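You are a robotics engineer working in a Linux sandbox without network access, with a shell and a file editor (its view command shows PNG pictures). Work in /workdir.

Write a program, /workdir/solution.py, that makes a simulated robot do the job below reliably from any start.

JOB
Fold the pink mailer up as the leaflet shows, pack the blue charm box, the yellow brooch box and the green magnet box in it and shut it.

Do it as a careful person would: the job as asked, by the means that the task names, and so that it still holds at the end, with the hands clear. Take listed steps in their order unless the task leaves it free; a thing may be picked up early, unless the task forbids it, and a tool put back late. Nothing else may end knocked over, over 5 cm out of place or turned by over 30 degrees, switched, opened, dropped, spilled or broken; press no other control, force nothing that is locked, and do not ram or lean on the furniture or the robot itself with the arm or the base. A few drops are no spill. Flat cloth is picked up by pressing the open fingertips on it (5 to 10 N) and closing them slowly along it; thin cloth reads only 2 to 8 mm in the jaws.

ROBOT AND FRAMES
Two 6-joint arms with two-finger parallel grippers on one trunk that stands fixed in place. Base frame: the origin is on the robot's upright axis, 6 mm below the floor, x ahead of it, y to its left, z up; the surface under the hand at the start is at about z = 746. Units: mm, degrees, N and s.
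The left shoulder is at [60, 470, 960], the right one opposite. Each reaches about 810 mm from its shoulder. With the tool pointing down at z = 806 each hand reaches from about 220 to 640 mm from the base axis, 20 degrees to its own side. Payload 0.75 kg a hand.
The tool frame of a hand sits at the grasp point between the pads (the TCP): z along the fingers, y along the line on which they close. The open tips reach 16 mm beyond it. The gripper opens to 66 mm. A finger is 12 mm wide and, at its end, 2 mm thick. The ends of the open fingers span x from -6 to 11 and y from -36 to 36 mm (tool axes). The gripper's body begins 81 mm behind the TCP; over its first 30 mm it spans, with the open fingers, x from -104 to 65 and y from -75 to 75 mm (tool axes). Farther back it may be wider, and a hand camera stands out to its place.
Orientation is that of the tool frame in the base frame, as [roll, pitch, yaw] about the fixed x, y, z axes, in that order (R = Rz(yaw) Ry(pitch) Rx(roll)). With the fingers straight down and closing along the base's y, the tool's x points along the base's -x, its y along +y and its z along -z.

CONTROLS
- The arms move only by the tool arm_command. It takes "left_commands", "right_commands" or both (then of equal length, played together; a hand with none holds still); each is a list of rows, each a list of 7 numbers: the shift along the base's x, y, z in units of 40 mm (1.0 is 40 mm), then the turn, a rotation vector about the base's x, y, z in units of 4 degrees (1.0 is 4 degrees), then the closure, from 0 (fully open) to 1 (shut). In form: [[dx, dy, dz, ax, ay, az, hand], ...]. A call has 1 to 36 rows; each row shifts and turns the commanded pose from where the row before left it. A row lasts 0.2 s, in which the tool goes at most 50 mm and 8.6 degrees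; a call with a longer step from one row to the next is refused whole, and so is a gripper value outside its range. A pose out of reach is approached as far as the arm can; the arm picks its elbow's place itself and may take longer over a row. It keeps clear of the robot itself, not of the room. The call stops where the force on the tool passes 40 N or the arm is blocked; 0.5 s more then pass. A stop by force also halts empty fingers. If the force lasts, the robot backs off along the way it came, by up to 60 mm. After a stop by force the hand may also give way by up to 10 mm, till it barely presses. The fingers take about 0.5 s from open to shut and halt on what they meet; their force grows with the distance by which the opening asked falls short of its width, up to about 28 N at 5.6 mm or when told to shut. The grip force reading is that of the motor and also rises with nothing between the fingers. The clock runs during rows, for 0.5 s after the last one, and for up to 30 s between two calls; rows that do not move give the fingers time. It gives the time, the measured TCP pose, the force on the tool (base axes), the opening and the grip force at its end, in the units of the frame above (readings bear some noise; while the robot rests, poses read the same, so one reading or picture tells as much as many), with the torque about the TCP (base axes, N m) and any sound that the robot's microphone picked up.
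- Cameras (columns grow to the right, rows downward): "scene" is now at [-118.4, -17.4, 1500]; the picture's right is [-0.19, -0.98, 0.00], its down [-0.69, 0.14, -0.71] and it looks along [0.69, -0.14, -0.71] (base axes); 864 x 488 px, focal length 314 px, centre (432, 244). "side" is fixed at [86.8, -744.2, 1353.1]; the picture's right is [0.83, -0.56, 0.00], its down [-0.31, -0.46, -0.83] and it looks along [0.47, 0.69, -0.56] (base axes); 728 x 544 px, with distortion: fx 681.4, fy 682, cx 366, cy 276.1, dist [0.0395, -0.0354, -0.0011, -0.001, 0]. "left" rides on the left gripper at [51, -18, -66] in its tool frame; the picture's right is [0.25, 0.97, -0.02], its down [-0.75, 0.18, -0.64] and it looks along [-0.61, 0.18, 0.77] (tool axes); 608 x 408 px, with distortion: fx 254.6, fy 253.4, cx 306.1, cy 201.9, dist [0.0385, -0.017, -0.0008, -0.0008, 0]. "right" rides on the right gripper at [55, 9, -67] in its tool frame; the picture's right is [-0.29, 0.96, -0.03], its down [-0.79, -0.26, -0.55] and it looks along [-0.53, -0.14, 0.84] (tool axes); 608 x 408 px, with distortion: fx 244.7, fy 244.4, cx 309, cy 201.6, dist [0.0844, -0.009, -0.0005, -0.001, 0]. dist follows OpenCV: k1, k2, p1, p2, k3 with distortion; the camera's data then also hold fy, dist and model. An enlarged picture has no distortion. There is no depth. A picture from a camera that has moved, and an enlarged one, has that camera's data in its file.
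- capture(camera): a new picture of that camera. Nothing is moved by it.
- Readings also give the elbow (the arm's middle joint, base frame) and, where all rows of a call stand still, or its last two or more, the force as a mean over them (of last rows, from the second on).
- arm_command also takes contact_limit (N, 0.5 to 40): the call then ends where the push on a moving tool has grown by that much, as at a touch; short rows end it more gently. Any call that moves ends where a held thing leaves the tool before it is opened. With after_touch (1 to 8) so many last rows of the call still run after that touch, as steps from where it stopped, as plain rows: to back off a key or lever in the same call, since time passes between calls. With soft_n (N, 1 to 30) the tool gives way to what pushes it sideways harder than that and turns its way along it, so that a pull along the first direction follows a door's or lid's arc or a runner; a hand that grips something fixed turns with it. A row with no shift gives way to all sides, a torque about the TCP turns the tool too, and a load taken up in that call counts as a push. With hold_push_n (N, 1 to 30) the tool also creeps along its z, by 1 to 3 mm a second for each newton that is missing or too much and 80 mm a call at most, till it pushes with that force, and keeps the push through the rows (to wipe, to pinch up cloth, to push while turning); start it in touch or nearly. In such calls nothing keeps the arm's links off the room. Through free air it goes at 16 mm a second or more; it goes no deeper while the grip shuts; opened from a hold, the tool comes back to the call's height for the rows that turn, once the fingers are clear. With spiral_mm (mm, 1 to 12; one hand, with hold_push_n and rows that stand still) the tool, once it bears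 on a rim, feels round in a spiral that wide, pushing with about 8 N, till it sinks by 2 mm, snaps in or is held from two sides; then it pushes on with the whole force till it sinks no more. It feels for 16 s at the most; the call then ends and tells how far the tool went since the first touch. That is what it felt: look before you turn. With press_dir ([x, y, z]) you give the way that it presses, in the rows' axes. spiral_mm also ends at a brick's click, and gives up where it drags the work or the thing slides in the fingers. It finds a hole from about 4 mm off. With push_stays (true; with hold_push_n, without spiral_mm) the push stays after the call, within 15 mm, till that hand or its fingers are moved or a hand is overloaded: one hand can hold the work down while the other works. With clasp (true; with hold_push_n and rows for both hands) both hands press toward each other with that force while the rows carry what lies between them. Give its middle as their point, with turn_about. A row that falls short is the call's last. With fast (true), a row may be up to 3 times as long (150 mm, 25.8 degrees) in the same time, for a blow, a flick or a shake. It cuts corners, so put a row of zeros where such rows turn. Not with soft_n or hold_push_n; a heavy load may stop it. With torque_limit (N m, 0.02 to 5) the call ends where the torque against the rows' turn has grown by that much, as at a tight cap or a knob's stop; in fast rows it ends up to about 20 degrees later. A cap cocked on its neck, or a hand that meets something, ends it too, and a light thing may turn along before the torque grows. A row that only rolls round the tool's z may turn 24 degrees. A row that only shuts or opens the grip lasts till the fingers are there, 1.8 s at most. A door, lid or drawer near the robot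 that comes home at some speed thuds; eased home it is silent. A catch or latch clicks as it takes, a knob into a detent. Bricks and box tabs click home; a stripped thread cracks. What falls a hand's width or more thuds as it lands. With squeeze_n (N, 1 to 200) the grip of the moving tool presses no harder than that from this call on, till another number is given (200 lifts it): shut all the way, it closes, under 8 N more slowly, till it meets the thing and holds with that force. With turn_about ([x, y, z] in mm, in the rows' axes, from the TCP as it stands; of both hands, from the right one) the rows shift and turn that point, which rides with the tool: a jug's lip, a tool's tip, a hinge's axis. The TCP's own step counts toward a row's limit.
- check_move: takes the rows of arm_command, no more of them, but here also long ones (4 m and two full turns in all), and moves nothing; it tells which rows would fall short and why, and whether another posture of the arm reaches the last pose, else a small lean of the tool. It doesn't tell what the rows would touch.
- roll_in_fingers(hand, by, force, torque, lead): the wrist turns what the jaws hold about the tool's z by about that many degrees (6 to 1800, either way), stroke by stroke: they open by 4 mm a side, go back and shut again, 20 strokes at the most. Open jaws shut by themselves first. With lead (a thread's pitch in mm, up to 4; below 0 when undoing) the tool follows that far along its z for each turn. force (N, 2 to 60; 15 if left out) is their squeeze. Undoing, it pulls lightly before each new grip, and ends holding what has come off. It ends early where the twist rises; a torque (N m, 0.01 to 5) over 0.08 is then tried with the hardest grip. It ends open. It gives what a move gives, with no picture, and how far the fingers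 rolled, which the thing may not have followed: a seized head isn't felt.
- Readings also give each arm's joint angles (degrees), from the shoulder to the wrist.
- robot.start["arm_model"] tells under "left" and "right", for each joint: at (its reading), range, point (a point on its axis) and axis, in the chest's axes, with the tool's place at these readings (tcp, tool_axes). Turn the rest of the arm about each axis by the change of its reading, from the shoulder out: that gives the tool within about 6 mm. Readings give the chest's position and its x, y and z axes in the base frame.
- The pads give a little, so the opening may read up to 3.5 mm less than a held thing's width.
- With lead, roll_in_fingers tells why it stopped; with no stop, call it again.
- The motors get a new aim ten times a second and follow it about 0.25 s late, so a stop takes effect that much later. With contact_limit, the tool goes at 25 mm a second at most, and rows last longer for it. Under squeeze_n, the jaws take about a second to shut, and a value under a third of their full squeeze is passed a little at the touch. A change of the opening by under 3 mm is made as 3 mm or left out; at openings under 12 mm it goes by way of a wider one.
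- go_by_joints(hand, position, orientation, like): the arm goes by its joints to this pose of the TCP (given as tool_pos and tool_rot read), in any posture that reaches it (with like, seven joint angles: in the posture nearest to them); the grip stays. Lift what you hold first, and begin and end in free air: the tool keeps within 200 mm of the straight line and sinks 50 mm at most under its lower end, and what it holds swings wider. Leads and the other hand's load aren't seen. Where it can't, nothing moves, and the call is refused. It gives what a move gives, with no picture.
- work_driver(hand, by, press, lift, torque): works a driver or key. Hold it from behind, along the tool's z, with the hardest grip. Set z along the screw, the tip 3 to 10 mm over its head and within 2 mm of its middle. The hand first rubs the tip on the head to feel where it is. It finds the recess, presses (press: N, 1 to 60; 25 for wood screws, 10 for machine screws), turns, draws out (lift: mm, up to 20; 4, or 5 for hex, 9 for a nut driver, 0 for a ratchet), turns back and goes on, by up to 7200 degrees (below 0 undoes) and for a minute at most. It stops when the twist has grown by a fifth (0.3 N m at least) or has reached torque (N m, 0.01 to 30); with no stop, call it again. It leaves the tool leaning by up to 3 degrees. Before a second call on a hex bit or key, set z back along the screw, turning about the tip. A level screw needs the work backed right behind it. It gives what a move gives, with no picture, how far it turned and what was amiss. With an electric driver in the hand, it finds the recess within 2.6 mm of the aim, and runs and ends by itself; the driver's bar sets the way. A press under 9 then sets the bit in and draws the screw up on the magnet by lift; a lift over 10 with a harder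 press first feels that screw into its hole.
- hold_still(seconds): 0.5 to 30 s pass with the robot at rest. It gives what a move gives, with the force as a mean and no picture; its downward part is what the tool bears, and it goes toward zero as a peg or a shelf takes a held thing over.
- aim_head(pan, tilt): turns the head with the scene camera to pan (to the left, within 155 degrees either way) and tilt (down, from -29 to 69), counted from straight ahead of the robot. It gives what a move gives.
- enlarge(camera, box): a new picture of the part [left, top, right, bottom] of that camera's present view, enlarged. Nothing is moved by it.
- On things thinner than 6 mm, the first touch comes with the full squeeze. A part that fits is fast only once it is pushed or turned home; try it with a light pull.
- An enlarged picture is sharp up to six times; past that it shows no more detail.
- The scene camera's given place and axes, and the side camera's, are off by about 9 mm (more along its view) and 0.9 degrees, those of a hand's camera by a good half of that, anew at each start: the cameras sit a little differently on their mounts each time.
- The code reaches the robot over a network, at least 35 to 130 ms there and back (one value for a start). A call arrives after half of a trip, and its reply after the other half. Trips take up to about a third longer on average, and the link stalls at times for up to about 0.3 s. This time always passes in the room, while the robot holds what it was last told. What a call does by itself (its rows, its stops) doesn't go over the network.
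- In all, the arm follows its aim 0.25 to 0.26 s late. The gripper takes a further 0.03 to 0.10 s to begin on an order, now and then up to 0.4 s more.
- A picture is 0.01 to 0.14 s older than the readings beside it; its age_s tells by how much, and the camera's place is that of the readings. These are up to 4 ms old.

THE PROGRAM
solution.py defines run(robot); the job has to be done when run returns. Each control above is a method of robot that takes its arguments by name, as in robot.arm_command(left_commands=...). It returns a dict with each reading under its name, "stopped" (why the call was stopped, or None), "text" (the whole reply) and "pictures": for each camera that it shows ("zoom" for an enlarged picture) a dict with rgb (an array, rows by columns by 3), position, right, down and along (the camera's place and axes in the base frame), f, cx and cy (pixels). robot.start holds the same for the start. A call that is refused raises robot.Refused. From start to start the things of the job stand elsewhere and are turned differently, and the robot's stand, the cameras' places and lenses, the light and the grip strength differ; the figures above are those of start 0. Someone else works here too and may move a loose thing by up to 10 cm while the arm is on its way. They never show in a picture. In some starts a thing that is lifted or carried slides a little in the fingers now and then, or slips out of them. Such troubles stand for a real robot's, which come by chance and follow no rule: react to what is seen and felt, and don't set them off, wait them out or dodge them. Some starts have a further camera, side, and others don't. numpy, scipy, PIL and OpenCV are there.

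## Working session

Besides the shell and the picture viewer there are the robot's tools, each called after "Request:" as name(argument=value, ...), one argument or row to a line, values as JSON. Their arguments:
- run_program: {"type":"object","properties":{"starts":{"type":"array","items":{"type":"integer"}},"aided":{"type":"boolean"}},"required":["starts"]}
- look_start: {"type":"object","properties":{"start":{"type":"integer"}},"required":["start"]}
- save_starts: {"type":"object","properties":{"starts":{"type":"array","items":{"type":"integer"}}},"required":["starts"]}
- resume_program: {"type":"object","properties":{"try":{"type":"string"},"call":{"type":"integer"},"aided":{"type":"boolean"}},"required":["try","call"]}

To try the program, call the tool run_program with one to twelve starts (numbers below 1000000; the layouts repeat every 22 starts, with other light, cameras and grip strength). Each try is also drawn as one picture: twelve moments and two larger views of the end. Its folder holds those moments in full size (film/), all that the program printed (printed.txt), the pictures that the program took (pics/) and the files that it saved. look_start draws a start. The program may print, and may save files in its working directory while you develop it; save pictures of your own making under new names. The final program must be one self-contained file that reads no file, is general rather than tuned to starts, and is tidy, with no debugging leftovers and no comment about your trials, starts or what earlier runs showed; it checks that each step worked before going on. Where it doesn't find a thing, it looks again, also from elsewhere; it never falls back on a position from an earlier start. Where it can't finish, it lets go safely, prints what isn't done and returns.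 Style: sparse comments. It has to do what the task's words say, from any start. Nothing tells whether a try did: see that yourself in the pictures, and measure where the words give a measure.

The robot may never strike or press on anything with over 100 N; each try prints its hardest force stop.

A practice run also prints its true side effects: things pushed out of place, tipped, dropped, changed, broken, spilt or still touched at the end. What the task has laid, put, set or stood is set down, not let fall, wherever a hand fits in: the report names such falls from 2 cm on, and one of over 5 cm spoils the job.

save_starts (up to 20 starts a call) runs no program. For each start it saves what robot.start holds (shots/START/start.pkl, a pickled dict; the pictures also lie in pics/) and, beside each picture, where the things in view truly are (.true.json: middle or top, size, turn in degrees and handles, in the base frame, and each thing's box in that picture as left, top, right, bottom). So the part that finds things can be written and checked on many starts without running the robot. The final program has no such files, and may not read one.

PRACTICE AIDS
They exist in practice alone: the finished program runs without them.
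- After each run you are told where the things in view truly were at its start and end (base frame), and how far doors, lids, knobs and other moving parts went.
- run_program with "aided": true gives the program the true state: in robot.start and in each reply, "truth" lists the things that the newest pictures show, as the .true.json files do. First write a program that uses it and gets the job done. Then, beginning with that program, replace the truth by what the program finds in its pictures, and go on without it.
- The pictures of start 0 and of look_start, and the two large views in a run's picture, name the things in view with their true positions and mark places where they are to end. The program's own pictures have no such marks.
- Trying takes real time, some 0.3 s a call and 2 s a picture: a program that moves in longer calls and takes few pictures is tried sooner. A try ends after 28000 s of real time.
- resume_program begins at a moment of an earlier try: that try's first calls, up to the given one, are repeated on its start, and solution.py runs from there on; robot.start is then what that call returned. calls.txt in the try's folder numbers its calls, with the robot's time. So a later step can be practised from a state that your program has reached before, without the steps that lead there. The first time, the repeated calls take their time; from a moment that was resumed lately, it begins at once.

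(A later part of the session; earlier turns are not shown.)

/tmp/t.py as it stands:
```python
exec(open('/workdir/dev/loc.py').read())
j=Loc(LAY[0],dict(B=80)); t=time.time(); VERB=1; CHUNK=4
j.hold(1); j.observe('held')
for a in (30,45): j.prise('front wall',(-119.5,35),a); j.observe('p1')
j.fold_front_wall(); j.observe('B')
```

```bash
cd /workdir && cat src/f_fold.py src/dbg.py exp/h.py
```

```text
# ---------------------------------------------------------------- handling card

def tilt_of(R):
    return np.degrees(np.arccos(np.clip(-R[..., 2, 2], -1, 1)))


def shifted(key, by, **changes):
    return key._replace(p=key.p + by, push=np.zeros(3), **changes)


def backed(key, distance, **changes):
    return shifted(key, -distance * key.R[..., 2], **changes)


def sprung(angle):
    """Where a crease comes to rest after a fold this far."""
    return 0.6 * angle - 9


def leaning(closing, pointing, leans):
    """Hand orientations that close along one axis, each both ways round, and what their lean costs."""
    R = about(closing, leans) @ np.column_stack([np.cross(closing, pointing), closing, pointing])
    return np.concatenate([R, R @ rz(180)]), np.tile(leans, 2) ** 2 / 300


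def between(rows, step=12):
    """Fills in rows of numbers so that none changes by more than a step."""
    rows = np.array(rows, float).reshape(len(rows), -1)
    parts = [np.linspace(a, b, int(np.abs(b - a).max() / step) + 2)[1:] for a, b in zip(rows, rows[1:])]
    return np.concatenate([rows[:1]] + parts)


class Folder(Bench):
    def shapes(self, names, rows):
        return [self.mailer.bent(dict(zip(names, row))) for row in between(rows)]

    def hold(self, s):
        """The left hand pins the flat side strip s to the table."""
        m, arm = self.mailer, self.left
        turns, spots = range(-36, 37, 6), (180, 190, 200, 208)
        R = np.concatenate([fan(rz(t) @ m.place[1] @ X) for v in spots for t in turns])
        v, t = np.repeat([(v, t) for v in spots for t in turns], len(R) // len(spots) // len(turns), axis=0).T
        cost = (v - 180) / 4 + np.abs(t) / 10 + 1e3 * (v + 33 * cs(np.abs(t))[1] > 216) + np.abs(tilt_of(R) - 45) / 5
        key = Key(apply(m.place, np.c_[0 * v, s * v, BOARD + 5.2 * np.abs(R[:, 2, 0])]), R, OPEN, m, -22 * Z, cost)
        keys = [shifted(key, 45 * Z), shifted(key, 10 * Z), shifted(key, 0 * Z), key]
        ways = list(map(self.choose(arm, keys), keys))
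        self.travel(arm, ways[0])
        arm.move(ways[1:2], 50, True)
        arm.move(ways[2:], 25)

    def prise(self, name, edge, angle):
        """Pinches a flat panel between its edge and a fingertip pressed on the card, and rocks it up."""
        m, arm, panel = self.mailer, self.right, PANELS[name]
        out, axis = m.place[1] @ panel.out, m.place[1] @ panel.axis
        R, cost = leaning(out, -Z, np.arange(-30, 31, 3))
        edge = m.at(name, *edge, -BOARD / 2) * [1, 1, 0]
        span = OPEN if panel.length < 58 else panel.length - 5  # a fingertip would wedge in the crease itself

        def key(finger, x, z, tilt, force=0, width=span, gap=span):
            T = about(axis, tilt)
            p = edge + out * x + z * Z - finger * T @ out * (width + 1) / 2
            return Key(p, T @ R, gap, m.bent({name: max(tilt, m[name])}), -force * Z, 20 * cost)

        def tip(finger):
            p, Q = arm.pose
            p = p + finger * Q[:, 1] * np.sign(Q[:, 1] @ out) * (arm.width + 1) / 2 - edge
            return p @ out, p[2]

        def go(speed, *keys, free=False):
            arm.move(map(pick, keys), speed, free)
            if VERB > 1: log('     ', vec(*tip(1)), vec(*tip(-1)), arm.width, arm.reply['right_finger_force'], arm.reply['right_force'])

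        pick = self.choose(arm, [key(1, 4, 45, -7), key(1, 4, 0, -7), backed(key(-1, 3 - span, 5, angle), 25)]
                           + [key(-1, 3 - span, 3, tilt) for tilt in np.linspace(angle, 0, 4)])
        self.travel(arm, pick(key(1, 4, 45, -7)))
        for beside in (4, 7, 10):
            go(40, key(1, beside, 20, -7), free=True)
            go(25, key(1, beside, 8, -7), free=True)
            go(20, key(1, beside, 0, -7), key(1, beside, 0, -7, 9))
            table = tip(1)[1]
            go(20, key(1, beside, table, -2.8, 9), key(-1, beside - span - 1, table + BOARD, 2, 13))
            x, card = tip(-1)
            if card > table + 1.3:
                break
        level = np.degrees((table + 0.5 - card) / span)
        for _ in range(3):
            go(20, key(-1, x, card, level, 11), key(-1, x, card, level, 16))
            if tip(1)[1] < table + 1.1:
                break
            level -= np.degrees((tip(1)[1] - table - 0.4) / span)

        def rocked(tilt, force=14, width=-x - 1, gap=-x - 20):
            c, s = np.multiply(cs(tilt), max(0, panel.length + x))
            return key(-1, min(x, -panel.length) + c, card + s, level + tilt, force, width, gap)

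        arm.squeeze = 9
        arm.grip(-x - 20)
        go(2, rocked(3))
        go(50, *map(rocked, np.linspace(5, angle, 6)))
        self.peek("prised")
        arm.squeeze = 200
        go(40, rocked(angle, 0, span, OPEN), backed(rocked(angle, 0, span, OPEN), 25))

    def follow(self, ways, speed, tag):
        heard = ""
        for i in range(0, len(ways), CHUNK):
            heard += self.right.move(ways[i:i + CHUNK], speed)
            self.peek(tag)
        return heard

    def bend(self, name, spot, pointing, leans, shapes, gap=40, pushes=0):
        """Takes a panel by its faces and leads it through these shapes of the mailer."""
        m, arm, panel = self.mailer, self.right, PANELS[name]
        R, cost = leaning(Z, pointing, leans)

        def held(shape):
            return Key(shape.at(name, *spot, 0), shape.frame(name)[1] @ R, BOARD, shape, cost=cost)

        first = held(shapes[0])
        if shapes[0][name] > m[name] + 1:
            out = m.place[1] @ panel.out
            depth = panel.length - (vec(*spot, 0) - panel.origin) @ panel.out
            edge = vec(*spot, 0) + depth * panel.out
            raised = shifted(first, shapes[0].normal(name) * (gap - BOARD) / 2, gap=gap)
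            outside = (m.at(name, *edge) + 9 * out) * [1, 1, 0] + (2.5 + 5.2 * np.abs(first.R[:, 2, :1])) * Z
            low = shifted(raised, outside - first.p, mailer=m)
            coming = [shifted(low, 35 * Z), shifted(low, 10 * Z), low,
                      shifted(low, -(9 + m.at(name, *edge)[2]) * out), raised, first]
        else:
            coming = [backed(first, distance, gap=gap) for distance in (60, 40, 0)]
        leading = [held(shape)._replace(push=-push * Z) for shape, push in zip(shapes, np.resize(pushes, len(shapes)))]
        leaving = [backed(leading[-1], distance, gap=26) for distance in (0, 45)]
        pick = self.choose(arm, coming + leading + leaving)
        self.travel(arm, pick(coming[0]))
        arm.move([pick(coming[1])], 50, True)
        arm.move(map(pick, coming[2:]), 35)
        arm.grip(0)
        self.peek("gripped")
        self.follow(list(map(pick, leading)), 70, "bend")
        arm.grip(26)
        arm.move(map(pick, leaving), 60)

    def fold_front_wall(self, most=148):
        self.bend("front wall", (-101, -30), X, np.arange(-40, 41, 5), self.shapes(["front wall"], [70, most, sprung(most)]))

    def fold_back_wall(self, most=150):
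        rows = [(0, 0, 45, 0), (10, 14, 45, 0), (30, 26, 45, 0), (60, 34, 10, 0), (80, 20, 10, 2), (92, 10, 10, 8),
                (115, -13, 10, 8), (135, -38, 10, 8), (most, 92 - most, 10, 9), (120, -65, 10, 2), (100, -75, 20, 0),
                (sprung(most), -36, 15, 0)]
        self.bend("right lid wing", (182, -106), Y, np.arange(-40, 41, 5),
                  self.shapes(["back wall", "lid", "right lid wing"], rows), pushes=between(rows)[:, 3])

    def fold_ear(self, s, end, most=152):
        name = f"{SIDES[s]} {'back' if end > 0 else 'front'} ear"
        self.bend(name, (98 * end, 124 * s), -end * X, s * end * np.arange(-20, 56, 5),
                  self.shapes([name], [self.mailer[name], most, sprung(most)]), 30)

    def raise_side(self, s):
        names = [f"{SIDES[s]} {part}" for part in ("outer wall", "wall top", "inner wall")]
        rows = [(0, 0, 50), (6, 48, 52), (45, 36, 38), (90, 22, 24), (45, 22, 24)]
        self.bend(names[2], (0, 198 * s), -s * Y, np.arange(-40, 41, 5), self.shapes(names, rows))

    def straddle(self, shape, first, second, clear=0.0):
        """A key with one fingertip on each of two panels' outer faces."""
        a, b = (shape.at(*spot, -BOARD / 2 - clear) for spot in (first, second))
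        axis = shape.frame(second[0])[1] @ PANELS[second[0]].axis
        pointing = np.cross(axis, unit(b - a))
        R, cost = leaning(unit(b - a), pointing, np.arange(-60, 61, 5))
        p = (a + b) / 2 - 5.2 * np.abs(R[:, :, 0] @ pointing)[:, None] * pointing
        return Key(p, R, min(OPEN, np.linalg.norm(b - a) - 1), shape, cost=cost)

    def roll_side(self, s):
        arm = self.right
        names = [f"{SIDES[s]} {part}" for part in ("outer wall", "wall top", "inner wall")]

        def key(outer, roll, below, beyond, clear):
            shape = self.mailer.bent(dict(zip(names, (outer, roll / 2, roll / 2))))
            return self.straddle(shape, (names[0], 0, s * (156.3 - below)), (names[2], 0, s * (163.2 + beyond)), clear)

        keys = [key(*row) for row in between([(62, 72, 12, 42, 1), (90, 100, 16, 44, 0),
                                              (90, 130, 24, 38, 0), (90, 160, 32, 34, 0), (90, 180, 34, 34, 0)], 8)]
        keys = [backed(keys[0], d, mailer=self.mailer) for d in (70, 40)] + keys
        leaving = [backed(keys[-1], d, gap=26) for d in (0, 50)]
        pick = self.choose(arm, keys + leaving)
        self.travel(arm, pick(keys[0]))
        arm.move([pick(keys[1])], 50, True)
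        log(self.follow(list(map(pick, keys[2:])), 40, "roll")[-60:])
        log(arm.grip(0)[-60:])
        self.peek("pinched")
        arm.grip(26)
        arm.move(map(pick, leaving), 60)


import pickle, os, time
from PIL import Image
np.set_printoptions(precision=1, suppress=True, linewidth=200)
_T0 = time.time()
def log(*a):
    with open('log.txt', 'a') as f: print(*[round(float(v), 2) if isinstance(v, (float, np.floating)) else v for v in a], file=f)
class Rec:
    def __init__(s, robot): s._r = robot; s.start = robot.start; s.Refused = robot.Refused; s.n = 0; s.T = {}; s.t = 0; s.note(robot.start)
    def note(s, r):
        s.t = r.get('time', s.t)
        for t in r.get('truth') or []: s.T[t['name'].replace('pink mailer ', '')] = dict(t, n=s.n)
    def __getattr__(s, k):
        def f(**kw):
            s.n += 1; r = getattr(s._r, k)(**kw); s.note(r)
            if k == 'arm_command':
                x = [l for l in r['text'].split('\n') if not l.startswith(('time', 'left_', 'left joints allow', 'right_', 'right joints allow', 'chest', 'head'))]
                if x: log('   !', s.n, x)
            return r
        return f
SH = {'front wall': 'F', 'back wall': 'B', 'lid': 'lid', 'tuck flap': 'tuck'}
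for _s in ('left', 'right'):
    for _a, _b in (('front ear', 'fe'), ('back ear', 'be'), ('outer wall', 'o'), ('wall top', 't'), ('inner wall', 'i'), ('lid wing', 'w')): SH[_s + ' ' + _a] = _s[0].upper() + _b
def truth(robot):
    T = robot.T
    if 'pink mailer' not in T: return ''
    m = T['pink mailer']
    return f"M{[int(v) for v in m['centre']]} y{m['yaw']+90:.0f} t{m['tilt']} " + ' '.join(f"{b}={T[a]['now']:.0f}{'' if T[a]['n']==robot.n else '?'}" for a, b in SH.items() if a in T and abs(T[a]['now']) > .5)
class _P(pickle.Pickler):
    def persistent_id(s, o):
        if isinstance(o, Rec): return 'robot'
        if isinstance(o, type) and o.__module__ == Rec.__module__: return o.__name__
def save(robot, name, obj):
    n = robot.n + getattr(Rec, 'base', 0)
    with open(f'{name}.pkl', 'wb') as f: _P(f).dump((n, obj))
    log('CHECKPOINT', name, os.path.basename(os.getcwd()), 'call', n, 't', robot.t, 'real', round(time.time() - _T0))
def restore(robot, path):
    u = pickle.Unpickler(open(f'/workdir/runs/{path}.pkl', 'rb')); u.persistent_load = lambda k: robot if k == 'robot' else globals()[k]
    Rec.base, obj = u.load(); return obj
def snap(robot, side, p, r, tag):
    px = side.project(np.array(p)); k = r * side.focal[0] / np.linalg.norm(p - side.frame[0]); k = np.clip(k, 60, 360); s = vec(k, k * .747) * 2; c = np.clip(px - s / 2, 0, side.size - s)
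    im = robot.enlarge(camera='side', box=[float(v) for v in (*c, *c + s)])['pictures']['zoom']['rgb']
    Image.fromarray(im).save(f's{robot.n:03d}_{tag}.jpg')


Arm.push = np.zeros(3)
def shot(robot, head, p, tag, r=60):
    v = head.zoom([p + r * X, p - r * X, p + r * Y, p - r * Y]); c = v.project(p).astype(int); k = int(r * v.focal[0] / np.linalg.norm(p - v.frame[0]))
    Image.fromarray(np.uint8(v.rgb)).crop((c[0] - k * 1.25, c[1] - k, c[0] + k * 1.25, c[1] + k)).save(f's{robot.n:03d}_{tag}.jpg')


VERB = 1
def log_plan(b, arm, keys, picks, costs):
    def why(k, i):
        w = way_of(k, i); q = arm.inverse(w.p, w.R); sh = b.crowding(arm, q, k.gap, b.surroundings(arm, k.mailer)); n = sh.argmax()
        j = np.minimum(q - JOINT_LOW, JOINT_HIGH - q).argmin()
        if joint_margin(q) <= 0 or awkwardness(q) > sh.max() ** 2: return f"q{j + 1}={q[j]:.0f}"
        c = arm_balls(arm, q, k.gap)[0][n]
        return (['fing'] * 48 + ['rail'] * 7 + ['motor', 'mount', 'mount', 'cam', 'wrist', 'wrist'] + ['fore'] * 3)[n] + '(%.0f,%.0f,%.0f)' % tuple(c)
    worst = int(np.argmax(costs)); n = len(keys); sel = sorted(set(np.linspace(0, n - 1, min(n, 7)).astype(int)) | {worst})
    if VERB or max(costs) > 150: log('   plan', arm.name[0], ' '.join(f"{np.degrees(np.arccos(-keys[t].R[picks[t]][2, 2])):.0f}@{bearing(-keys[t].R[picks[t]][1, 2], -keys[t].R[picks[t]][0, 2]):.0f}" + (f":{costs[t]:.0f}" if costs[t] > 25 else '') + (f"[{t}/{n} {why(keys[t], picks[t])}]" if t == worst and costs[t] > 40 else '') for t in sel))
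def log_travel(b, arm, steps, gap, tree):
    w = b.crowding(arm, steps, gap, tree, 14).max()
    if w > 9: log('   travel short', w)
def show(m):
    return f"({m.place[0][0]:.0f},{m.place[0][1]:.0f}{',z%.0f' % m.place[0][2] if m.place[0][2] > 1 else ''}) y{m.heading:.0f} " + ' '.join(f"{b}={m[a]:.0f}" for a, b in SH.items() if abs(m[a]) > 1.5)
CHUNK = 8
Arm.squeeze = 200
Top = globals().get('Job', Folder)
class Aided(Top):
    def true_state(s):
        T = s.robot.T; m = T['pink mailer']
        yaw = s.mailer.heading + wrap(m['yaw'] + 90 - s.mailer.heading, 180); Q = rz(yaw)
        def pitch(n, sign):
            a = vec(*T[n]['axis']) @ Q * (1 if 'left' in n else -1); return wrap(bearing(sign * a[2], a[0]) - 90) + 90
        for wall, part, sign in (('front wall', 'front ear', -1), ('back wall', 'back ear', 1), ('lid', 'lid wing', 1)):
            for n in ('left ' + part, 'right ' + part):
                if 'axis' in T.get(n, {}) and T[n]['n'] > T.get(wall, {'n': -9})['n']:
                    T[wall] = dict(n=T[n]['n'], now=pitch(n, sign) - (T['back wall']['now'] if wall == 'lid' else 0))
        return Mailer((vec(*m['centre'][:2], 0) - s.M0, Q), {n: T[n]['now'] for n in SH if n in T})
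    def peek(s, tag, pic=True):
        if pic: snap(s.robot, s.side, s.mailer.place[0] + 70 * Z, 200, tag.replace(' ', '_'))
        log(f'{s.robot.t:.0f}s', tag, show(s.true_state()), 't', s.robot.T['pink mailer']['tilt'], 'w', s.right.width, '?', *[b for a, b in SH.items() if s.robot.T.get(a, {'n': -9})['n'] < s.robot.n - 1])
    def observe(s, tag='', *a, **k):
        c = s.mailer.place[0]; v = s.head.zoom(np.r_[s.mailer.corners(), c + 150 * np.array([X, -X, Y, -Y, Z * 1.6 + X * .6])])
        s.peek(tag); s.mailer = s.true_state()
        pickle.dump(dict(rgb=np.uint8(v.rgb), frame=v.frame, focal=v.focal, centre=v.centre, place=s.mailer.place, angles=s.mailer.angles,
                         balls=[arm_balls(a, a.joints, a.width)[:2] for a in (s.left, s.right)]), open(f'v{s.robot.n:03d}.pkl', 'wb'))
        return s.mailer
    def save(s, name): save(s.robot, name, s)
def begin(robot, path='009_start0/cal'):
    robot = Rec(robot); o = restore(robot, path)
    if isinstance(o, tuple):
        j = Aided.__new__(Aided); j.robot = robot; j.left, j.right, j.head, M, j.side = o; j.clutter = np.zeros((0, 3)); j.M0 = vec(407, -212, 0) - M[0]; j.mailer = Mailer(M)
        return j
    for n, a in o.mailer.angles.items(): robot.T.setdefault(n, dict(now=a, n=-9))
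    return o
```

```bash
cd /workdir && cat dev/sim.py dev/loc.py dev/t.py exp/e.py; cat src/b_vis.py
```

```text
"""Local stand-in: MuJoCo physics with the robot's API (no cameras)."""
import mujoco, numpy as np, cv2
from scipy.spatial import ConvexHull
from scipy.spatial.transform import Rotation
LAY=[(407,-212,3),(328,-200,-7),(372,-267,-18),(404,-231,-14),(352,-175,-17),(306,-220,-10),(410,-276,59),(392,-240,-28),(382,-274,-15),(449,-196,-34),(334,-254,-56),(408,-236,6),(328,-362,15),(353,-433,37),(378,-296,16),(469,-234,-23),(368,-335,6),(333,-138,11),(384,-319,-27),(397,-326,18),(378,-159,-4),(430,-229,-4)]
def f(v): return ' '.join(f'{x/1000:.6f}' for x in np.ravel(v))
class Refused(Exception): pass
class Sim:
    Refused=Refused
    def __init__(s,G,place,angles={},seed=0,err=0,mu=1.0,mut=.35,muc=.4,k=1.0,setk=.39):
        s.G=G; s.rng=np.random.default_rng(seed); s.err=err; s.setk=setk; P=G['PANELS']; meshes=''
        def panel(n,o):
            nonlocal meshes
            p=P[n]; m=n.replace(' ','_'); ol=p.outline-p.origin
            meshes+=f'<mesh name="{m}" vertex="{f(np.r_[ol+[0,0,1.5],ol-[0,0,1.5]])}"/>'
            if p.parent:
                L=np.ptp(ol[np.abs(ol@p.out)<.1]@p.axis); K=.0221e-3*57.3*L*k
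                j=f'<joint name="{n}" axis="{f(p.axis*1000)}" stiffness="{K}" damping="{K*.03}" armature="2e-5" range="-100 178"/>'
            else: j='<freejoint name="free"/>'
            return f'<body name="{n}" pos="{f(p.origin-o)}">{j}<geom name="{n}" type="mesh" mesh="{m}" density="155" friction="{muc}" contype="1" conaffinity="7"/>'+''.join(panel(c,p.origin) for c in P if P[c].parent==n)+'</body>'
        body=panel('bottom',np.zeros(3)); act=eq=''
        for sg in (1,-1):
            c=G['finger_corners'](0,sg,66); c[:4,1]-=sg*.4*np.array([1,1,0,0]); meshes+=f'<mesh name="f{sg}" vertex="{f(np.r_[c,c[4:]-[0,0,22]])}"/>'
        for n,sd in (('left',-1),('right',1)):
            K=G['STIFFNESS']; J=lambda i,ax:f'<joint name="{n}{i}" axis="{ax}" damping="{K[i]*.06}" armature="{K[i]*5e-4}"/><inertial pos="0 0 0" mass=".1" diaginertia="1e-4 1e-4 1e-4"/>'
            ct=f'priority="2" contype="{2 if sd>0 else 4}" conaffinity="{5 if sd>0 else 3}"'
            B=lambda nm,x0,x1,y0,y1,b0,b1:f'<geom name="{n} {nm}" type="box" {ct} friction=".6" pos="{f([(x0+x1)/2,(y0+y1)/2,-(b0+b1)/2])}" size="{f([(x1-x0)/2,(y1-y0)/2,(b1-b0)/2])}"/>'
            hand=B('rail',-21,14,-75,75,90,114)+B('motor',-41,9,-21,21,100,148)+B('mount',-117,-41,-21,21,112,154)+B('cam',40,60,14*sd-10,14*sd+10,86,106)+B('wrist',-30,30,-33,33,150,235)
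            for sg in (1,-1):
                hand+=f'<body gravcomp="1"><joint name="{n}f{sg}" type="slide" axis="0 {sg} 0" damping="100" armature="1" range="0 .033"/><geom name="{n} finger{sg}" type="mesh" mesh="f{sg}" mass=".03" {ct} friction="{mu}"/></body>'
            eq+=f'<joint joint1="{n}f1" joint2="{n}f-1" solref=".004 1" solimp=".99 .999 .001"/>'
            body+=f'<body gravcomp="1" pos="{f([60,-470*sd,218])}">{J(0,f"0 0 {sd}")}<body gravcomp="1">{J(1,"0 1 0")}<body gravcomp="1" pos="{f(G["ry"](G["CRANK"])[:,2]*G["UPPER_ARM"])}">{J(2,"0 1 0")}<body gravcomp="1">{J(3,f"0 0 {sd}")}<geom name="{n} fore" type="box" {ct} pos="0 0 .13" size=".02 .025 .13"/><body gravcomp="1" pos="0 0 .3">{J(4,"0 1 0")}<body gravcomp="1">{J(5,f"0 0 {sd}")}<body gravcomp="1" pos="{f(G["TIP"]+[0,0,G["HAND"]])}"><inertial pos="0 0 -.1" mass=".1" diaginertia="1e-4 1e-4 1e-4"/>{hand}'+'</body>'*7
            act+=''.join(f'<position joint="{n}{i}" kp="{K[i]}"/>' for i in range(6))+f'<position joint="{n}f1" kp="20000" forcerange="-56 56"/>'
        s.m=m=mujoco.MjModel.from_xml_string(f'<mujoco><option timestep=".002" integrator="implicitfast" cone="elliptic" impratio="5"/><default><geom solref=".005 1" solimp=".98 .998 .0005"/></default><asset>{meshes}</asset><worldbody><geom name="table" type="plane" size="2 2 1" priority="1" friction="{mut}" conaffinity="7"/>{body}</worldbody><equality>{eq}</equality><actuator>{act}</actuator></mujoco>')
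        s.d=d=mujoco.MjData(m); s.names=list(P)[1:]; s.jid=np.array([m.joint(n).id for n in s.names]); s.qa=m.jnt_qposadr[s.jid]; s.locked=np.zeros(len(s.qa),bool)
        d.qpos[:7]=[place[0]/1e3,place[1]/1e3,.0015,np.cos(np.radians(place[2]/2)),0,0,np.sin(np.radians(place[2]/2))]
        for n,a in angles.items(): i=s.qa[s.names.index(n)]; d.qpos[i]=m.qpos_spring[i]=np.radians(a)
        s.cmd={}; s.q={}; s.off={}; s.hits={}; s.film=[]; s.every=0; s.heard=''
        for i,(n,sd) in enumerate((('left',-1),('right',1))):
            s.cmd[n]=(np.array([330,-500*sd,1050.]),G['DOWN']); s.q[n]=q=G['solve_joints'](*s.cmd[n],sd); s.off[n]=s.rng.normal(0,err,3)
            for j in range(6): d.joint(f'{n}{j}').qpos=d.ctrl[7*i+j]=np.radians(q[j])
            d.joint(n+'f1').qpos=d.joint(n+'f-1').qpos=d.ctrl[7*i+6]=.033
        s.run(10); s.start=s.reply()
    def run(s,n):
        m,d=s.m,s.d
        for _ in range(n):
            mujoco.mj_step(m,d,10); a=np.degrees(d.qpos[s.qa]); r=np.degrees(m.qpos_spring[s.qa])
            m.qpos_spring[s.qa]=np.radians(np.where(s.locked,90,np.clip(r,a-np.maximum(13,9+s.setk*a),a+np.maximum(14,9-s.setk*a))))
            for sd in ('left','right'):
                i=s.names.index(sd+' outer wall')
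                if not s.locked[i] and abs(a[i]-90)<6 and a[i:i+3].sum()>267: s.locked[i:i+3]=True; m.jnt_stiffness[s.jid[i:i+3]]*=30; m.dof_damping[m.jnt_dofadr[s.jid[i:i+3]]]*=10; m.qpos_spring[s.qa[i:i+3]]=np.pi/2; s.heard+='a click'
            c6=np.zeros(6); now={}
            for i in np.nonzero(d.contact.geom.max(1)>17)[0] if d.ncon else []:
                mujoco.mj_contactForce(m,d,i,c6); k=tuple(sorted(d.contact.geom[i])); now[k]=now.get(k,0)+c6[0]
            for k,v in now.items(): s.hits[k]=max(s.hits.get(k,0),v)
            if s.every and round(d.time/.02)%round(s.every/.02)==0: s.film.append((d.time,d.geom_xpos.copy(),d.geom_xmat.copy(),s.state()))
    def contacts(s):
        o=', '.join(f'{s.m.geom(b).name}>{s.m.geom(a).name} {v:.0f}' for (a,b),v in s.hits.items() if v>.3).replace('right ','R').replace('left ','L').replace('finger','f').replace(' wall',''); s.hits={}; return o
    def state(s):
        d=s.d; R=d.body('bottom').xmat.reshape(3,3).copy()
        return s.G['Mailer']((d.qpos[:3]*1e3-R[:,2]*1.5,R),dict(zip(s.names,np.degrees(d.qpos[s.qa]))))
    def reply(s):
        r={'stopped':None,'text':s.heard,'time':s.d.time,'pictures':{}}; s.heard=''
        for n,sd in (('left',-1),('right',1)):
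            q=np.degrees([s.d.joint(f'{n}{j}').qpos[0] for j in range(6)]); p,R=s.G['chain'](q,sd)[:2]
            r.update({n+'_tool_pos':p-s.off[n],n+'_tool_rot':Rotation.from_matrix(R).as_euler('xyz',degrees=True),n+'_joint angles':np.insert(q,2,0),n+'_grip_width':2000*s.d.joint(n+'f1').qpos[0],n+'_force':np.zeros(3),n+'_finger_force':0})
        return r
    def hold_still(s,seconds): s.run(int(seconds*50)); return s.reply()
    def arm_command(s,left_commands=None,right_commands=None,squeeze_n=None):
        n,i,sd,rows=('left',0,-1,left_commands) if left_commands else ('right',1,1,right_commands); G=s.G; assert len(rows)<=36
        if squeeze_n: s.m.actuator_forcerange[7*i+6]=np.array([-2,2])*min(28,squeeze_n)
        for r in np.array(rows):
            p,R=s.cmd[n]; a=np.exp(-(np.linalg.norm(r[:3])*40+np.linalg.norm(r[3:6])*12)/300); s.off[n]=a*s.off[n]+np.sqrt(1-a*a)*s.rng.normal(0,s.err,3)
            q0=s.q[n]; s.cmd[n]=(p+r[:3]*40,G['turn'](r[3:6]*4)@R); s.q[n]=G['solve_joints'](s.cmd[n][0]+s.off[n],s.cmd[n][1],sd,q0)
            for t in np.arange(1,11)/10:
                s.d.ctrl[7*i:7*i+6]=np.radians(q0+(s.q[n]-q0)*t); s.d.ctrl[7*i+6]+=np.clip(.033*(1-r[6])-(.002 if r[6]>.999 else 0)-s.d.ctrl[7*i+6],-.0013,.0013); s.run(1)
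        for _ in range(20): s.d.ctrl[7*i+6]+=np.clip(.033*(1-r[6])-(.002 if r[6]>.999 else 0)-s.d.ctrl[7*i+6],-.0013,.0013); s.run(1)
        return s.reply()
    def draw(s,fr,az=200,el=25,span=420,W=330,H=270,at=None):
        t,xp,xm,st=fr; m=s.m; G=s.G; C=G['rz'](az)@G['ry'](-el); C=np.column_stack([C[:,1],-C[:,2],-C[:,0]]); c=s.film[0][3].place[0]+[0,0,70] if at is None else at
        im=np.full((H,W,3),225,np.uint8); yy,xx=np.mgrid[:H,:W]; zb=np.full((H,W),1e9); k=W/span
        for g in range(1,m.ngeom):
            if m.geom_type[g]==7: i=m.geom_dataid[g]; V=m.mesh_vert[m.mesh_vertadr[i]:m.mesh_vertadr[i]+m.mesh_vertnum[i]]
            else: V=(np.indices((2,2,2)).reshape(3,-1).T*2-1)*m.geom_size[g]
            Vw=(V@xm[g].reshape(3,3).T+xp[g])*1e3; V=(Vw-c)@C*k+[W/2,H/2,0]; h=ConvexHull(V)
            if g<=17:
                mk=np.zeros((H,W),np.uint8); cv2.fillConvexPoly(mk,cv2.convexHull(np.int32(((Vw*[1,1,0]-c)@C*k)[:,:2]+[W/2,H/2])),1); im[(mk>0)&(zb>1e8)]=190
            col=np.array([255,150+g*37%70,150+g*53%100]) if g<=17 else np.array([90,110,150])
            for tri,e in zip(h.simplices,h.equations):
                if e[2]>-.02: continue
                mk=np.zeros((H,W),np.uint8); cv2.fillConvexPoly(mk,np.int32(V[tri,:2]*16),1,shift=4); i=np.nonzero(mk)
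                z=np.clip(-(e[0]*i[1]+e[1]*i[0]+e[3])/e[2],V[tri,2].min(),V[tri,2].max()); ok=z<zb[i]; i=(i[0][ok],i[1][ok]); zb[i]=z[ok]; im[i]=col*(.62+.38*(C@e[:3])@[-.3,-.5,.81])
        cv2.putText(im,f'{t:.1f}',(3,14),0,.45,(0,0,0)); return im
    def sheet(s,t0=0,t1=1e9,n=8,cols=4,**kw):
        F=[x for x in s.film if t0<=x[0]<=t1]; kw.setdefault('at',F[0][3].place[0]+[0,0,70]); ims=[s.draw(F[int(i)],**kw) for i in np.linspace(0,len(F)-1,n)]
        cv2.imwrite('/workdir/pics/s.png',np.vstack([np.hstack(ims[i:i+cols]) for i in range(0,n,cols)])[...,::-1])
import re,glob,sys,time,pickle
sys.path.insert(0,'/workdir/dev')
for _f in sorted(glob.glob('/workdir/src/[a-z]_*.py'))+['/workdir/src/dbg.py']: exec(compile(open(_f).read(),_f,'exec'))
from sim import Sim,LAY
def log(*a): print(*[round(float(v),1) if isinstance(v,(float,np.floating)) else v for v in a])
Servo.command=lambda s,q,sense: chain(q,s.side)[:2]
Servo.learn=lambda *a: None
Top=globals().get('Job',Folder)
class Loc(Top):
    quiet=False
    def __init__(s,place,angles={},**kw):
        inv={v:k for k,v in SH.items()}
        Bench.__init__(s,Sim(globals(),place,{inv.get(k,k):v for k,v in angles.items()},**kw)); s.robot.every=.4; s.mailer=s.robot.state()
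    def peek(s,tag):
        if not s.quiet: log(f'{s.robot.d.time:.0f}s',tag,show(s.robot.state()),'|',re.sub(r'Lf-?1>Linner \d+,? ?','',s.robot.contacts()))
    def observe(s,tag='',*a,**k):
        s.peek(tag); s.mailer=s.robot.state(); return s.mailer
    def tl(s,t0=0,t1=1e9,k=1):
        for f in [f for f in s.robot.film if t0<=f[0]<=t1][::k]: print(f'     {f[0]:.1f}',show(f[3]))
exec(open('/workdir/dev/loc.py').read())
for w in (86,74):
    j=Loc(LAY[0],dict(F=w,B=w+4,lid=-32,Rw=15,Rfe=82,Rbe=82,Ro=44,Rt=19,Ri=17),mu=1.3); j.hold(1); j.observe('held')
    t=j.robot.d.time; CHUNK=3
    j.roll_side(-1); j.observe('rolled')
    if w==86: j.robot.sheet(t+4,n=12,az=190,el=12,span=330,at=vec(407,-310,70))
def run(robot):
    global CHUNK, VERB; VERB = 2
    j = begin(robot, '031_start0/w')
    j.prise('front wall',(-119.5,-30),40); j.observe('f'); j.save('f')
    CHUNK=4
    if j.mailer['front wall']>8: j.fold_front_wall(150); j.observe('F'); j.save('F')
    CHUNK=3
    if j.mailer['right lid wing']>8: j.fold_back_wall(160); j.observe('B'); j.save('B')
# ---------------------------------------------------------------- cameras

BOARD = 3.0
HALF_OUTLINE = [
    [(-119.5, 12), (-119.5, 90.5)], [(-117.4, 92), (-115.5, 118), (-101.6, 142.6), (-64, 142.6)],
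    [(-58, 144), (-58, 157.8)], [(-53.9, 163), (-50.9, 224.3), (-41, 224.3)], [(-18, 224.3), (18, 224.3)],
    [(41, 224.3), (50.9, 224.3), (53.9, 163)], [(58, 157.8), (58, 144)],
    [(64, 142.6), (101.6, 142.6), (115.5, 118), (117.2, 95)],
    [(128, 101.8), (140.6, 116.4), (155.2, 127.8), (168.8, 136.2), (203.8, 136.2), (222.2, 84)],
    [(232, 77.5), (268, 77.5)], [(286, 60), (286, 0)]]
HALF_SLOTS = [[(41, 89.1), (18, 89.1)], [(18, 84.7), (41, 84.7)],
              [(-18, 89.1), (-41, 89.1)], [(-41, 84.7), (-18, 84.7)]]


class View:
    """A picture with its camera's pose (frame) and lens."""

    def __init__(self, picture):
        self.rgb = np.asarray(picture["rgb"]).astype(np.float32)
        axes = np.column_stack([picture["right"], picture["down"], picture["along"]])
        self.told = (vec(*picture["position"]), Rotation.from_matrix(axes).as_matrix())
        self.frame = (self.told[0] - TABLE, self.told[1])
        self.focal = vec(picture["f"], picture.get("fy", picture["f"]))
        self.centre = vec(picture["cx"], picture["cy"]) - 0.5
        self.dist = vec(*picture.get("dist", np.zeros(5)))
        self.size = vec(*self.rgb.shape[1::-1])

    def project(self, points, frame=None):
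        p, R = frame or self.frame
        local = (points - p) @ R
        xy = local[..., :2] / np.maximum(local[..., 2:], 1.0)
        if self.dist.any():
            k1, k2, p1, p2, _ = self.dist
            r2 = np.minimum((xy * xy).sum(-1, keepdims=True), 3)
            xy = xy * (1 + k1 * r2 + k2 * r2 * r2 + 2 * np.clip(xy @ [p2, p1], -0.1, 0.1)[..., None]) + r2 * [p2, p1]
        return xy * self.focal + self.centre

    def inside(self, pixels, border=4):
        return ((pixels > border) & (pixels < self.size - 1 - border)).all(-1)

    def plan(self, corner, shape, step, height):
        """The picture laid onto a level plane: rows run along x and columns along y."""
        i, j = np.indices(shape)
        pixels = self.project(np.dstack([corner[0] + i * step, corner[1] + j * step, 0 * i + height]))
        return sample(self.rgb, pixels) * self.inside(pixels, 0)[..., None]


def sample(image, pixels):
    pixels = np.clip(pixels, -1e4, 1e4).astype(np.float32)
    return cv2.remap(image, pixels[..., 0], pixels[..., 1], cv2.INTER_LINEAR, borderMode=cv2.BORDER_REPLICATE)


def blur(image, sigma):
    return cv2.GaussianBlur(image, (0, 0), sigma)


def pinkness(rgb):
    return np.log(rgb + 12) @ np.float32([1, -2, 1])


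def robot_mask(rgb, size, grow):
    """Where the black robot shows."""
    level = blur(rgb, 1).max(axis=2)
    dark = np.uint8(level < 0.42 * np.percentile(level, 75))
    dark = cv2.morphologyEx(dark, cv2.MORPH_OPEN, np.ones((size, size)))
    return cv2.dilate(dark, np.ones((grow, grow)))


def nudged(frame, x):
    return frame[0] + x[:3], turn(x[3:6]) @ frame[1]


def find_steps(image, pixels, normals, span, dark_bias=False):
    """The strongest fall of the image along each normal: its place and its size."""
    s = np.arange(-span, span + 0.1, 0.5)
    profile = sample(image, pixels[:, None] + normals[:, None] * s[:, None])
    fall = np.zeros_like(profile)
    fall[:, 2:-2] = profile[:, :-4] - profile[:, 4:]
    merit = fall * (1 - 0.4 * np.abs(s) / span)
    if dark_bias:
        merit /= (np.roll(profile, -4, axis=1) + 10) ** 1.5
    best = merit.argmax(axis=1)
    size = fall[np.arange(len(best)), best]
    weight = np.clip(fall - 0.4 * size[:, None], 0, None) * (np.abs(s - s[best, None]) < 2.6)
    return pixels + normals * (weight @ s / (weight.sum(axis=1) + 1e-9))[:, None], size


def edge_samples(lines):
    points, normals = [], []
    for line in lines:
        for a, b in zip(np.array(line), np.array(line[1:])):
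            d, length = unit(b - a), np.linalg.norm(b - a)
            for t in np.linspace(2.5, length - 2.5, int(length / 3.5)):
                for s in (1, -1):
                    points.append([*(a + d * t) * [1, s], BOARD])
                    normals.append([-d[1], d[0] * s, 0])
    return np.array(points), np.array(normals)


def match_outline(view, frame, spans):
    """Refines the camera's pose in the frame of the flat blank. Also gives that pose's weight matrix."""
    chroma = blur(view.rgb, 0.5) @ np.float32([1, -2, 1])
    hidden = robot_mask(view.rgb, 9, 11)
    for span in spans:
        points, outward = edge_samples(HALF_OUTLINE + (HALF_SLOTS if span < 6 else []))
        pixels = view.project(points, frame)
        along = unit(view.project(points + np.cross(outward, Z), frame) - pixels)
        normals = along[:, ::-1] * [-1, 1]
        normals *= np.sign(((view.project(points + outward, frame) - pixels) * normals).sum(1))[:, None]
        found, size = find_steps(chroma, pixels, normals, span)
        use = view.inside(pixels) & (size > 7) & (sample(hidden, found[None])[0] == 0)
        if use.sum() < 60:
            raise Trouble("too little of the blank is in view")

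        def misses(x):
            off = view.project(points[use], nudged(frame, x)) - found[use]
            return np.r_[(off * normals[use]).sum(1), x[:3] * (0.3 if span > 8 else 0.01)]

        fit = least_squares(misses, np.zeros(6), loss="cauchy", f_scale=max(0.5, span / 8), max_nfev=25)
        frame = nudged(frame, fit.x)
    if np.mean(np.abs(fit.fun) < 0.7) < 0.75:
        raise Trouble("the blank's outline does not match")
    return frame, np.linalg.cholesky(fit.jac.T @ fit.jac + 1e-6 * np.eye(6)).T


def spot_blank(view):
    """Rough frame of the flat blank, by matching its shape to the pink on the table."""
    step, corner, reach = 6, vec(-200, -1000), 54
    rgb = view.plan(corner, (220, 300), step, BOARD)
    known = 1 - robot_mask(rgb + 1, 3, 3).astype(np.float32)
    known *= rgb.max(axis=2) > 0
    pink = pinkness(rgb) * known
    half = np.concatenate(HALF_OUTLINE)
    outline = np.r_[half, half[::-1] * [1, -1]]
    best = (-1, None, None)
    for yaw in range(-180, 180, 4):
        body = np.zeros((2 * reach + 1,) * 2, np.float32)
        cv2.fillPoly(body, [np.int32(np.round(outline @ rz(yaw)[:2, :2].T / step + reach))[:, ::-1].copy()], 1)
        inner, outer = body - cv2.erode(body, np.ones((9, 9))), cv2.dilate(body, np.ones((9, 9))) - body
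        seen = [cv2.filter2D(known, -1, k, borderType=cv2.BORDER_CONSTANT) for k in (inner, outer)]
        means = [cv2.filter2D(pink, -1, k, borderType=cv2.BORDER_CONSTANT) / (n + 1) for k, n in zip((inner, outer), seen)]
        score = (means[0] - means[1]) * seen[0] / inner.sum()
        if score.max() > best[0]:
            best = (score.max(), np.unravel_index(score.argmax(), score.shape), yaw)
    if best[0] < 0.06:
        raise Trouble("the flat mailer is not in view")
    return vec(*corner + step * np.array(best[1]), 0), rz(best[2])


def finger_corners(gap, side, length=42):
    """Corners of the end of one finger, from the point between the fingers' ends."""
    return np.array([[x, side * (gap / 2 + y), -back] for back in (0, length) for x, y in (
        (-5.2 - 0.367 * back, 0.5 + 0.103 * back), (5.2 + 0.2 * back, 0.5 + 0.103 * back),
        (5.2 + 0.2 * back, 2 + 0.438 * back), (-5.2 - 0.367 * back, 2 + 0.438 * back))])


def match_fingers(view, grey, told, gap):
    """The hand camera's pose on the gripper, from the outline of the open fingers."""
    x = np.zeros(6)
    for span in (36, 24, 12, 6, 4, 3):
        points, found, normals = [], [], []
        for side in (1, -1):
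            corners = finger_corners(gap, side)
            pixels = view.project(corners, nudged(told, x))
            hull = cv2.convexHull(np.float32(pixels), returnPoints=False)[:, 0]
            for a, b in zip(hull, np.roll(hull, 1)):
                length = np.linalg.norm(pixels[a] - pixels[b])
                if min(a, b) > 3 or length < 6:
                    continue
                t = np.linspace(2.5 / length, 1 - 2.5 / length, max(8, int(length / 5)))[:, None]
                edge = corners[a] + (corners[b] - corners[a]) * t
                normal = unit(pixels[b] - pixels[a])[::-1] * [1, -1]
                normal = np.tile(normal * np.sign(normal @ (pixels.mean(0) - pixels[a])), (len(t), 1))
                at, size = find_steps(grey, view.project(edge, nudged(told, x)), normal, span, True)
                for store, values in ((points, edge), (found, at), (normals, normal)):
                    store.extend(values[size > 8])

        def misses(x):
            off = view.project(np.array(points), nudged(told, x)) - found
            return np.r_[(off * normals).sum(1), x * vec(1, 1, 1, 12, 12, 12) * span / 24]

        fit = least_squares(misses, x, loss="soft_l1", f_scale=span / 6)
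        x = fit.x
    if np.median(np.abs(fit.fun)) > 0.6:
        raise Trouble("the fingers are not where the hand camera should see them")
    return nudged(told, x)


class Head:
    """The scene camera, with its mounting error taken out."""

    def __init__(self, robot):
        self.robot = robot
        self.error = (np.zeros(3), np.eye(3))
        self.wide = View(robot.start["pictures"]["scene"])

    def corrected(self, picture):
        view = View(picture)
        view.frame = compose(view.frame, self.error)
        return view

    def face(self, point):
        d = point - self.wide.frame[0]
        self.robot.aim_head(pan=float(bearing(d[1], d[0])), tilt=float(min(68, bearing(-d[2], np.hypot(*d[:2])))))
        return self.look()

    def look(self):
        self.wide = self.corrected(self.robot.capture(camera="scene")["pictures"]["scene"])
        return self.wide

    def zoom(self, points):
        """An enlarged view that holds these points."""
        pixels = self.wide.project(np.asarray(points))
        size = self.wide.size * np.clip((np.ptp(pixels, axis=0) / self.wide.size).max(), 1 / 6, 1)
        corner = np.clip((pixels.min(0) + pixels.max(0) - size) / 2, 0, self.wide.size - size)
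        box = [float(v) for v in (*corner, *corner + size)]
        return self.corrected(self.robot.enlarge(camera="scene", box=box)["pictures"]["zoom"])

    def find_blank(self, calibrate=False):
        """The frame of the flat blank: x towards its lid, y to its left."""
        blank = spot_blank(self.look())
        view = self.zoom(apply(blank, [(-150, 160, 0), (-150, -160, 0), (320, 100, 0), (320, -100, 0),
                                       (-80, 255, 0), (80, 255, 0), (-80, -255, 0), (80, -255, 0)]))
        camera, _ = match_outline(view, compose(invert(blank), view.frame), (30, 20, 12, 8, 5, 4))
        p, R = compose(view.frame, invert(camera))
        blank = (p * [1, 1, 0], rz(bearing(R[1, 0], R[0, 0])))
        if calibrate:
            change = compose(invert(view.frame), compose(blank, camera))
            self.error = compose(self.error, change)
            self.wide.frame = compose(self.wide.frame, change)
        return blank


def survey_poses(arm, blank):
    """Poses in reach, in varied postures, from which the hand camera sees the blank."""
    rng = np.random.default_rng(0)
    options = []
    for _ in range(4000):
        R = turn(vec(*rng.uniform(-45, 45, 2), 0)) @ rz(rng.uniform(-180, 180)) @ DOWN
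        sight = R @ unit(vec(-0.25, 0, 1))
        distance = rng.uniform(130, 380)
        p = apply(blank, vec(30, -20 * arm.side, 0)) - sight * distance
        q = arm.inverse(p, R)
        if (sight[2] < -0.5 and R[2, 2] < -0.6 and p[2] > 110 and 270 < p[0] < 520 and joint_margin(q) > 6
                and q[4] > 25 and abs(q[5]) < 130):
            options.append((distance, q))
    options = [q for _, q in sorted(options, key=lambda o: o[0])[:max(40, len(options) // 3)]]
    chosen = options[:1]
    while 0 < len(chosen) < 9:
        chosen.append(max(options, key=lambda q: np.linalg.norm((q - chosen) * [1, 1, 1, 1, 1, 0.4], axis=1).min()))
    route = [arm.goal]
    while chosen:
        route.append(chosen.pop(int(np.abs(chosen - route[-1]).max(axis=1).argmin())))
    return route[1:]


def survey(arm, blank):
    shots = []
    for q in survey_poses(arm, blank):
        arm.swing(*arm.forward(q), OPEN, q)
        view = View(arm.robot.capture(camera=arm.name)["pictures"][arm.name])
        shots.append((view, arm.joints, compose(invert(compose(arm.reading, (TIP, np.eye(3)))), view.told)))
    return shots


def calibrate_arm(arm, blank, shots):
    """Finds the joints' zero errors and the arm's place from hand-camera views of the blank."""
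    if len(shots) < 5:
        raise Trouble(f"the {arm.name} hand cannot look at the blank")
    told = (np.mean([s[2][0] for s in shots], axis=0),
            Rotation.from_matrix([s[2][1] for s in shots]).mean().as_matrix())
    grey = blur(np.mean([s[0].rgb.mean(axis=2) for s in shots], axis=0), 0.5)
    arm.mount = mount = match_fingers(shots[0][0], grey, told, arm.width)
    spread = vec(20, 20, 20, 1, 1, 3, 2, 2, 2, 8, 5, 5, 0.15, 0.15, 0.15, 0.3, 0.3, 0.3)

    def camera(q):
        return compose(invert(blank), compose(arm.forward(q), arm.mount))

    def misses(x):
        arm.base, arm.zeros = (x[:3] - turn(x[3:6]) @ TABLE, turn(x[3:6])), x[6:12]
        arm.mount = compose((x[12:15], turn(x[15:])), mount)
        out = [x / spread * 0.5]
        for q, (p, R), weight in seen:
            at = camera(q)
            out.append(weight @ np.r_[at[0] - p, rotvec(at[1] @ R.T)])
        return np.concatenate(out)

    x, matched = np.zeros(18), {}
    for _ in range(3):
        for i, (view, q, _) in enumerate(shots):
            try:
                if i not in matched:
                    frame, weight = match_outline(view, camera(q), (45, 30, 18, 10, 5, 4))
                    cov = np.linalg.inv(weight.T @ weight) / 4 + np.diag([0.3] * 3 + [0.01] * 3)
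                    matched[i] = (q, frame, np.linalg.cholesky(np.linalg.inv(cov)).T)
            except Trouble:
                continue
        seen = list(matched.values())
        x = least_squares(misses, x, loss="soft_l1").x
        errors = np.linalg.norm(misses(x)[18:].reshape(-1, 6), axis=1)
        matched = {i: matched[i] for i, error in zip(matched, errors) if error < 4}
        if len(matched) == len(shots):
            break
    log("cal", arm.name, len(matched), errors, x)
    if len(matched) < 5:
        raise Trouble(f"the {arm.name} hand's views of the blank do not agree")
```

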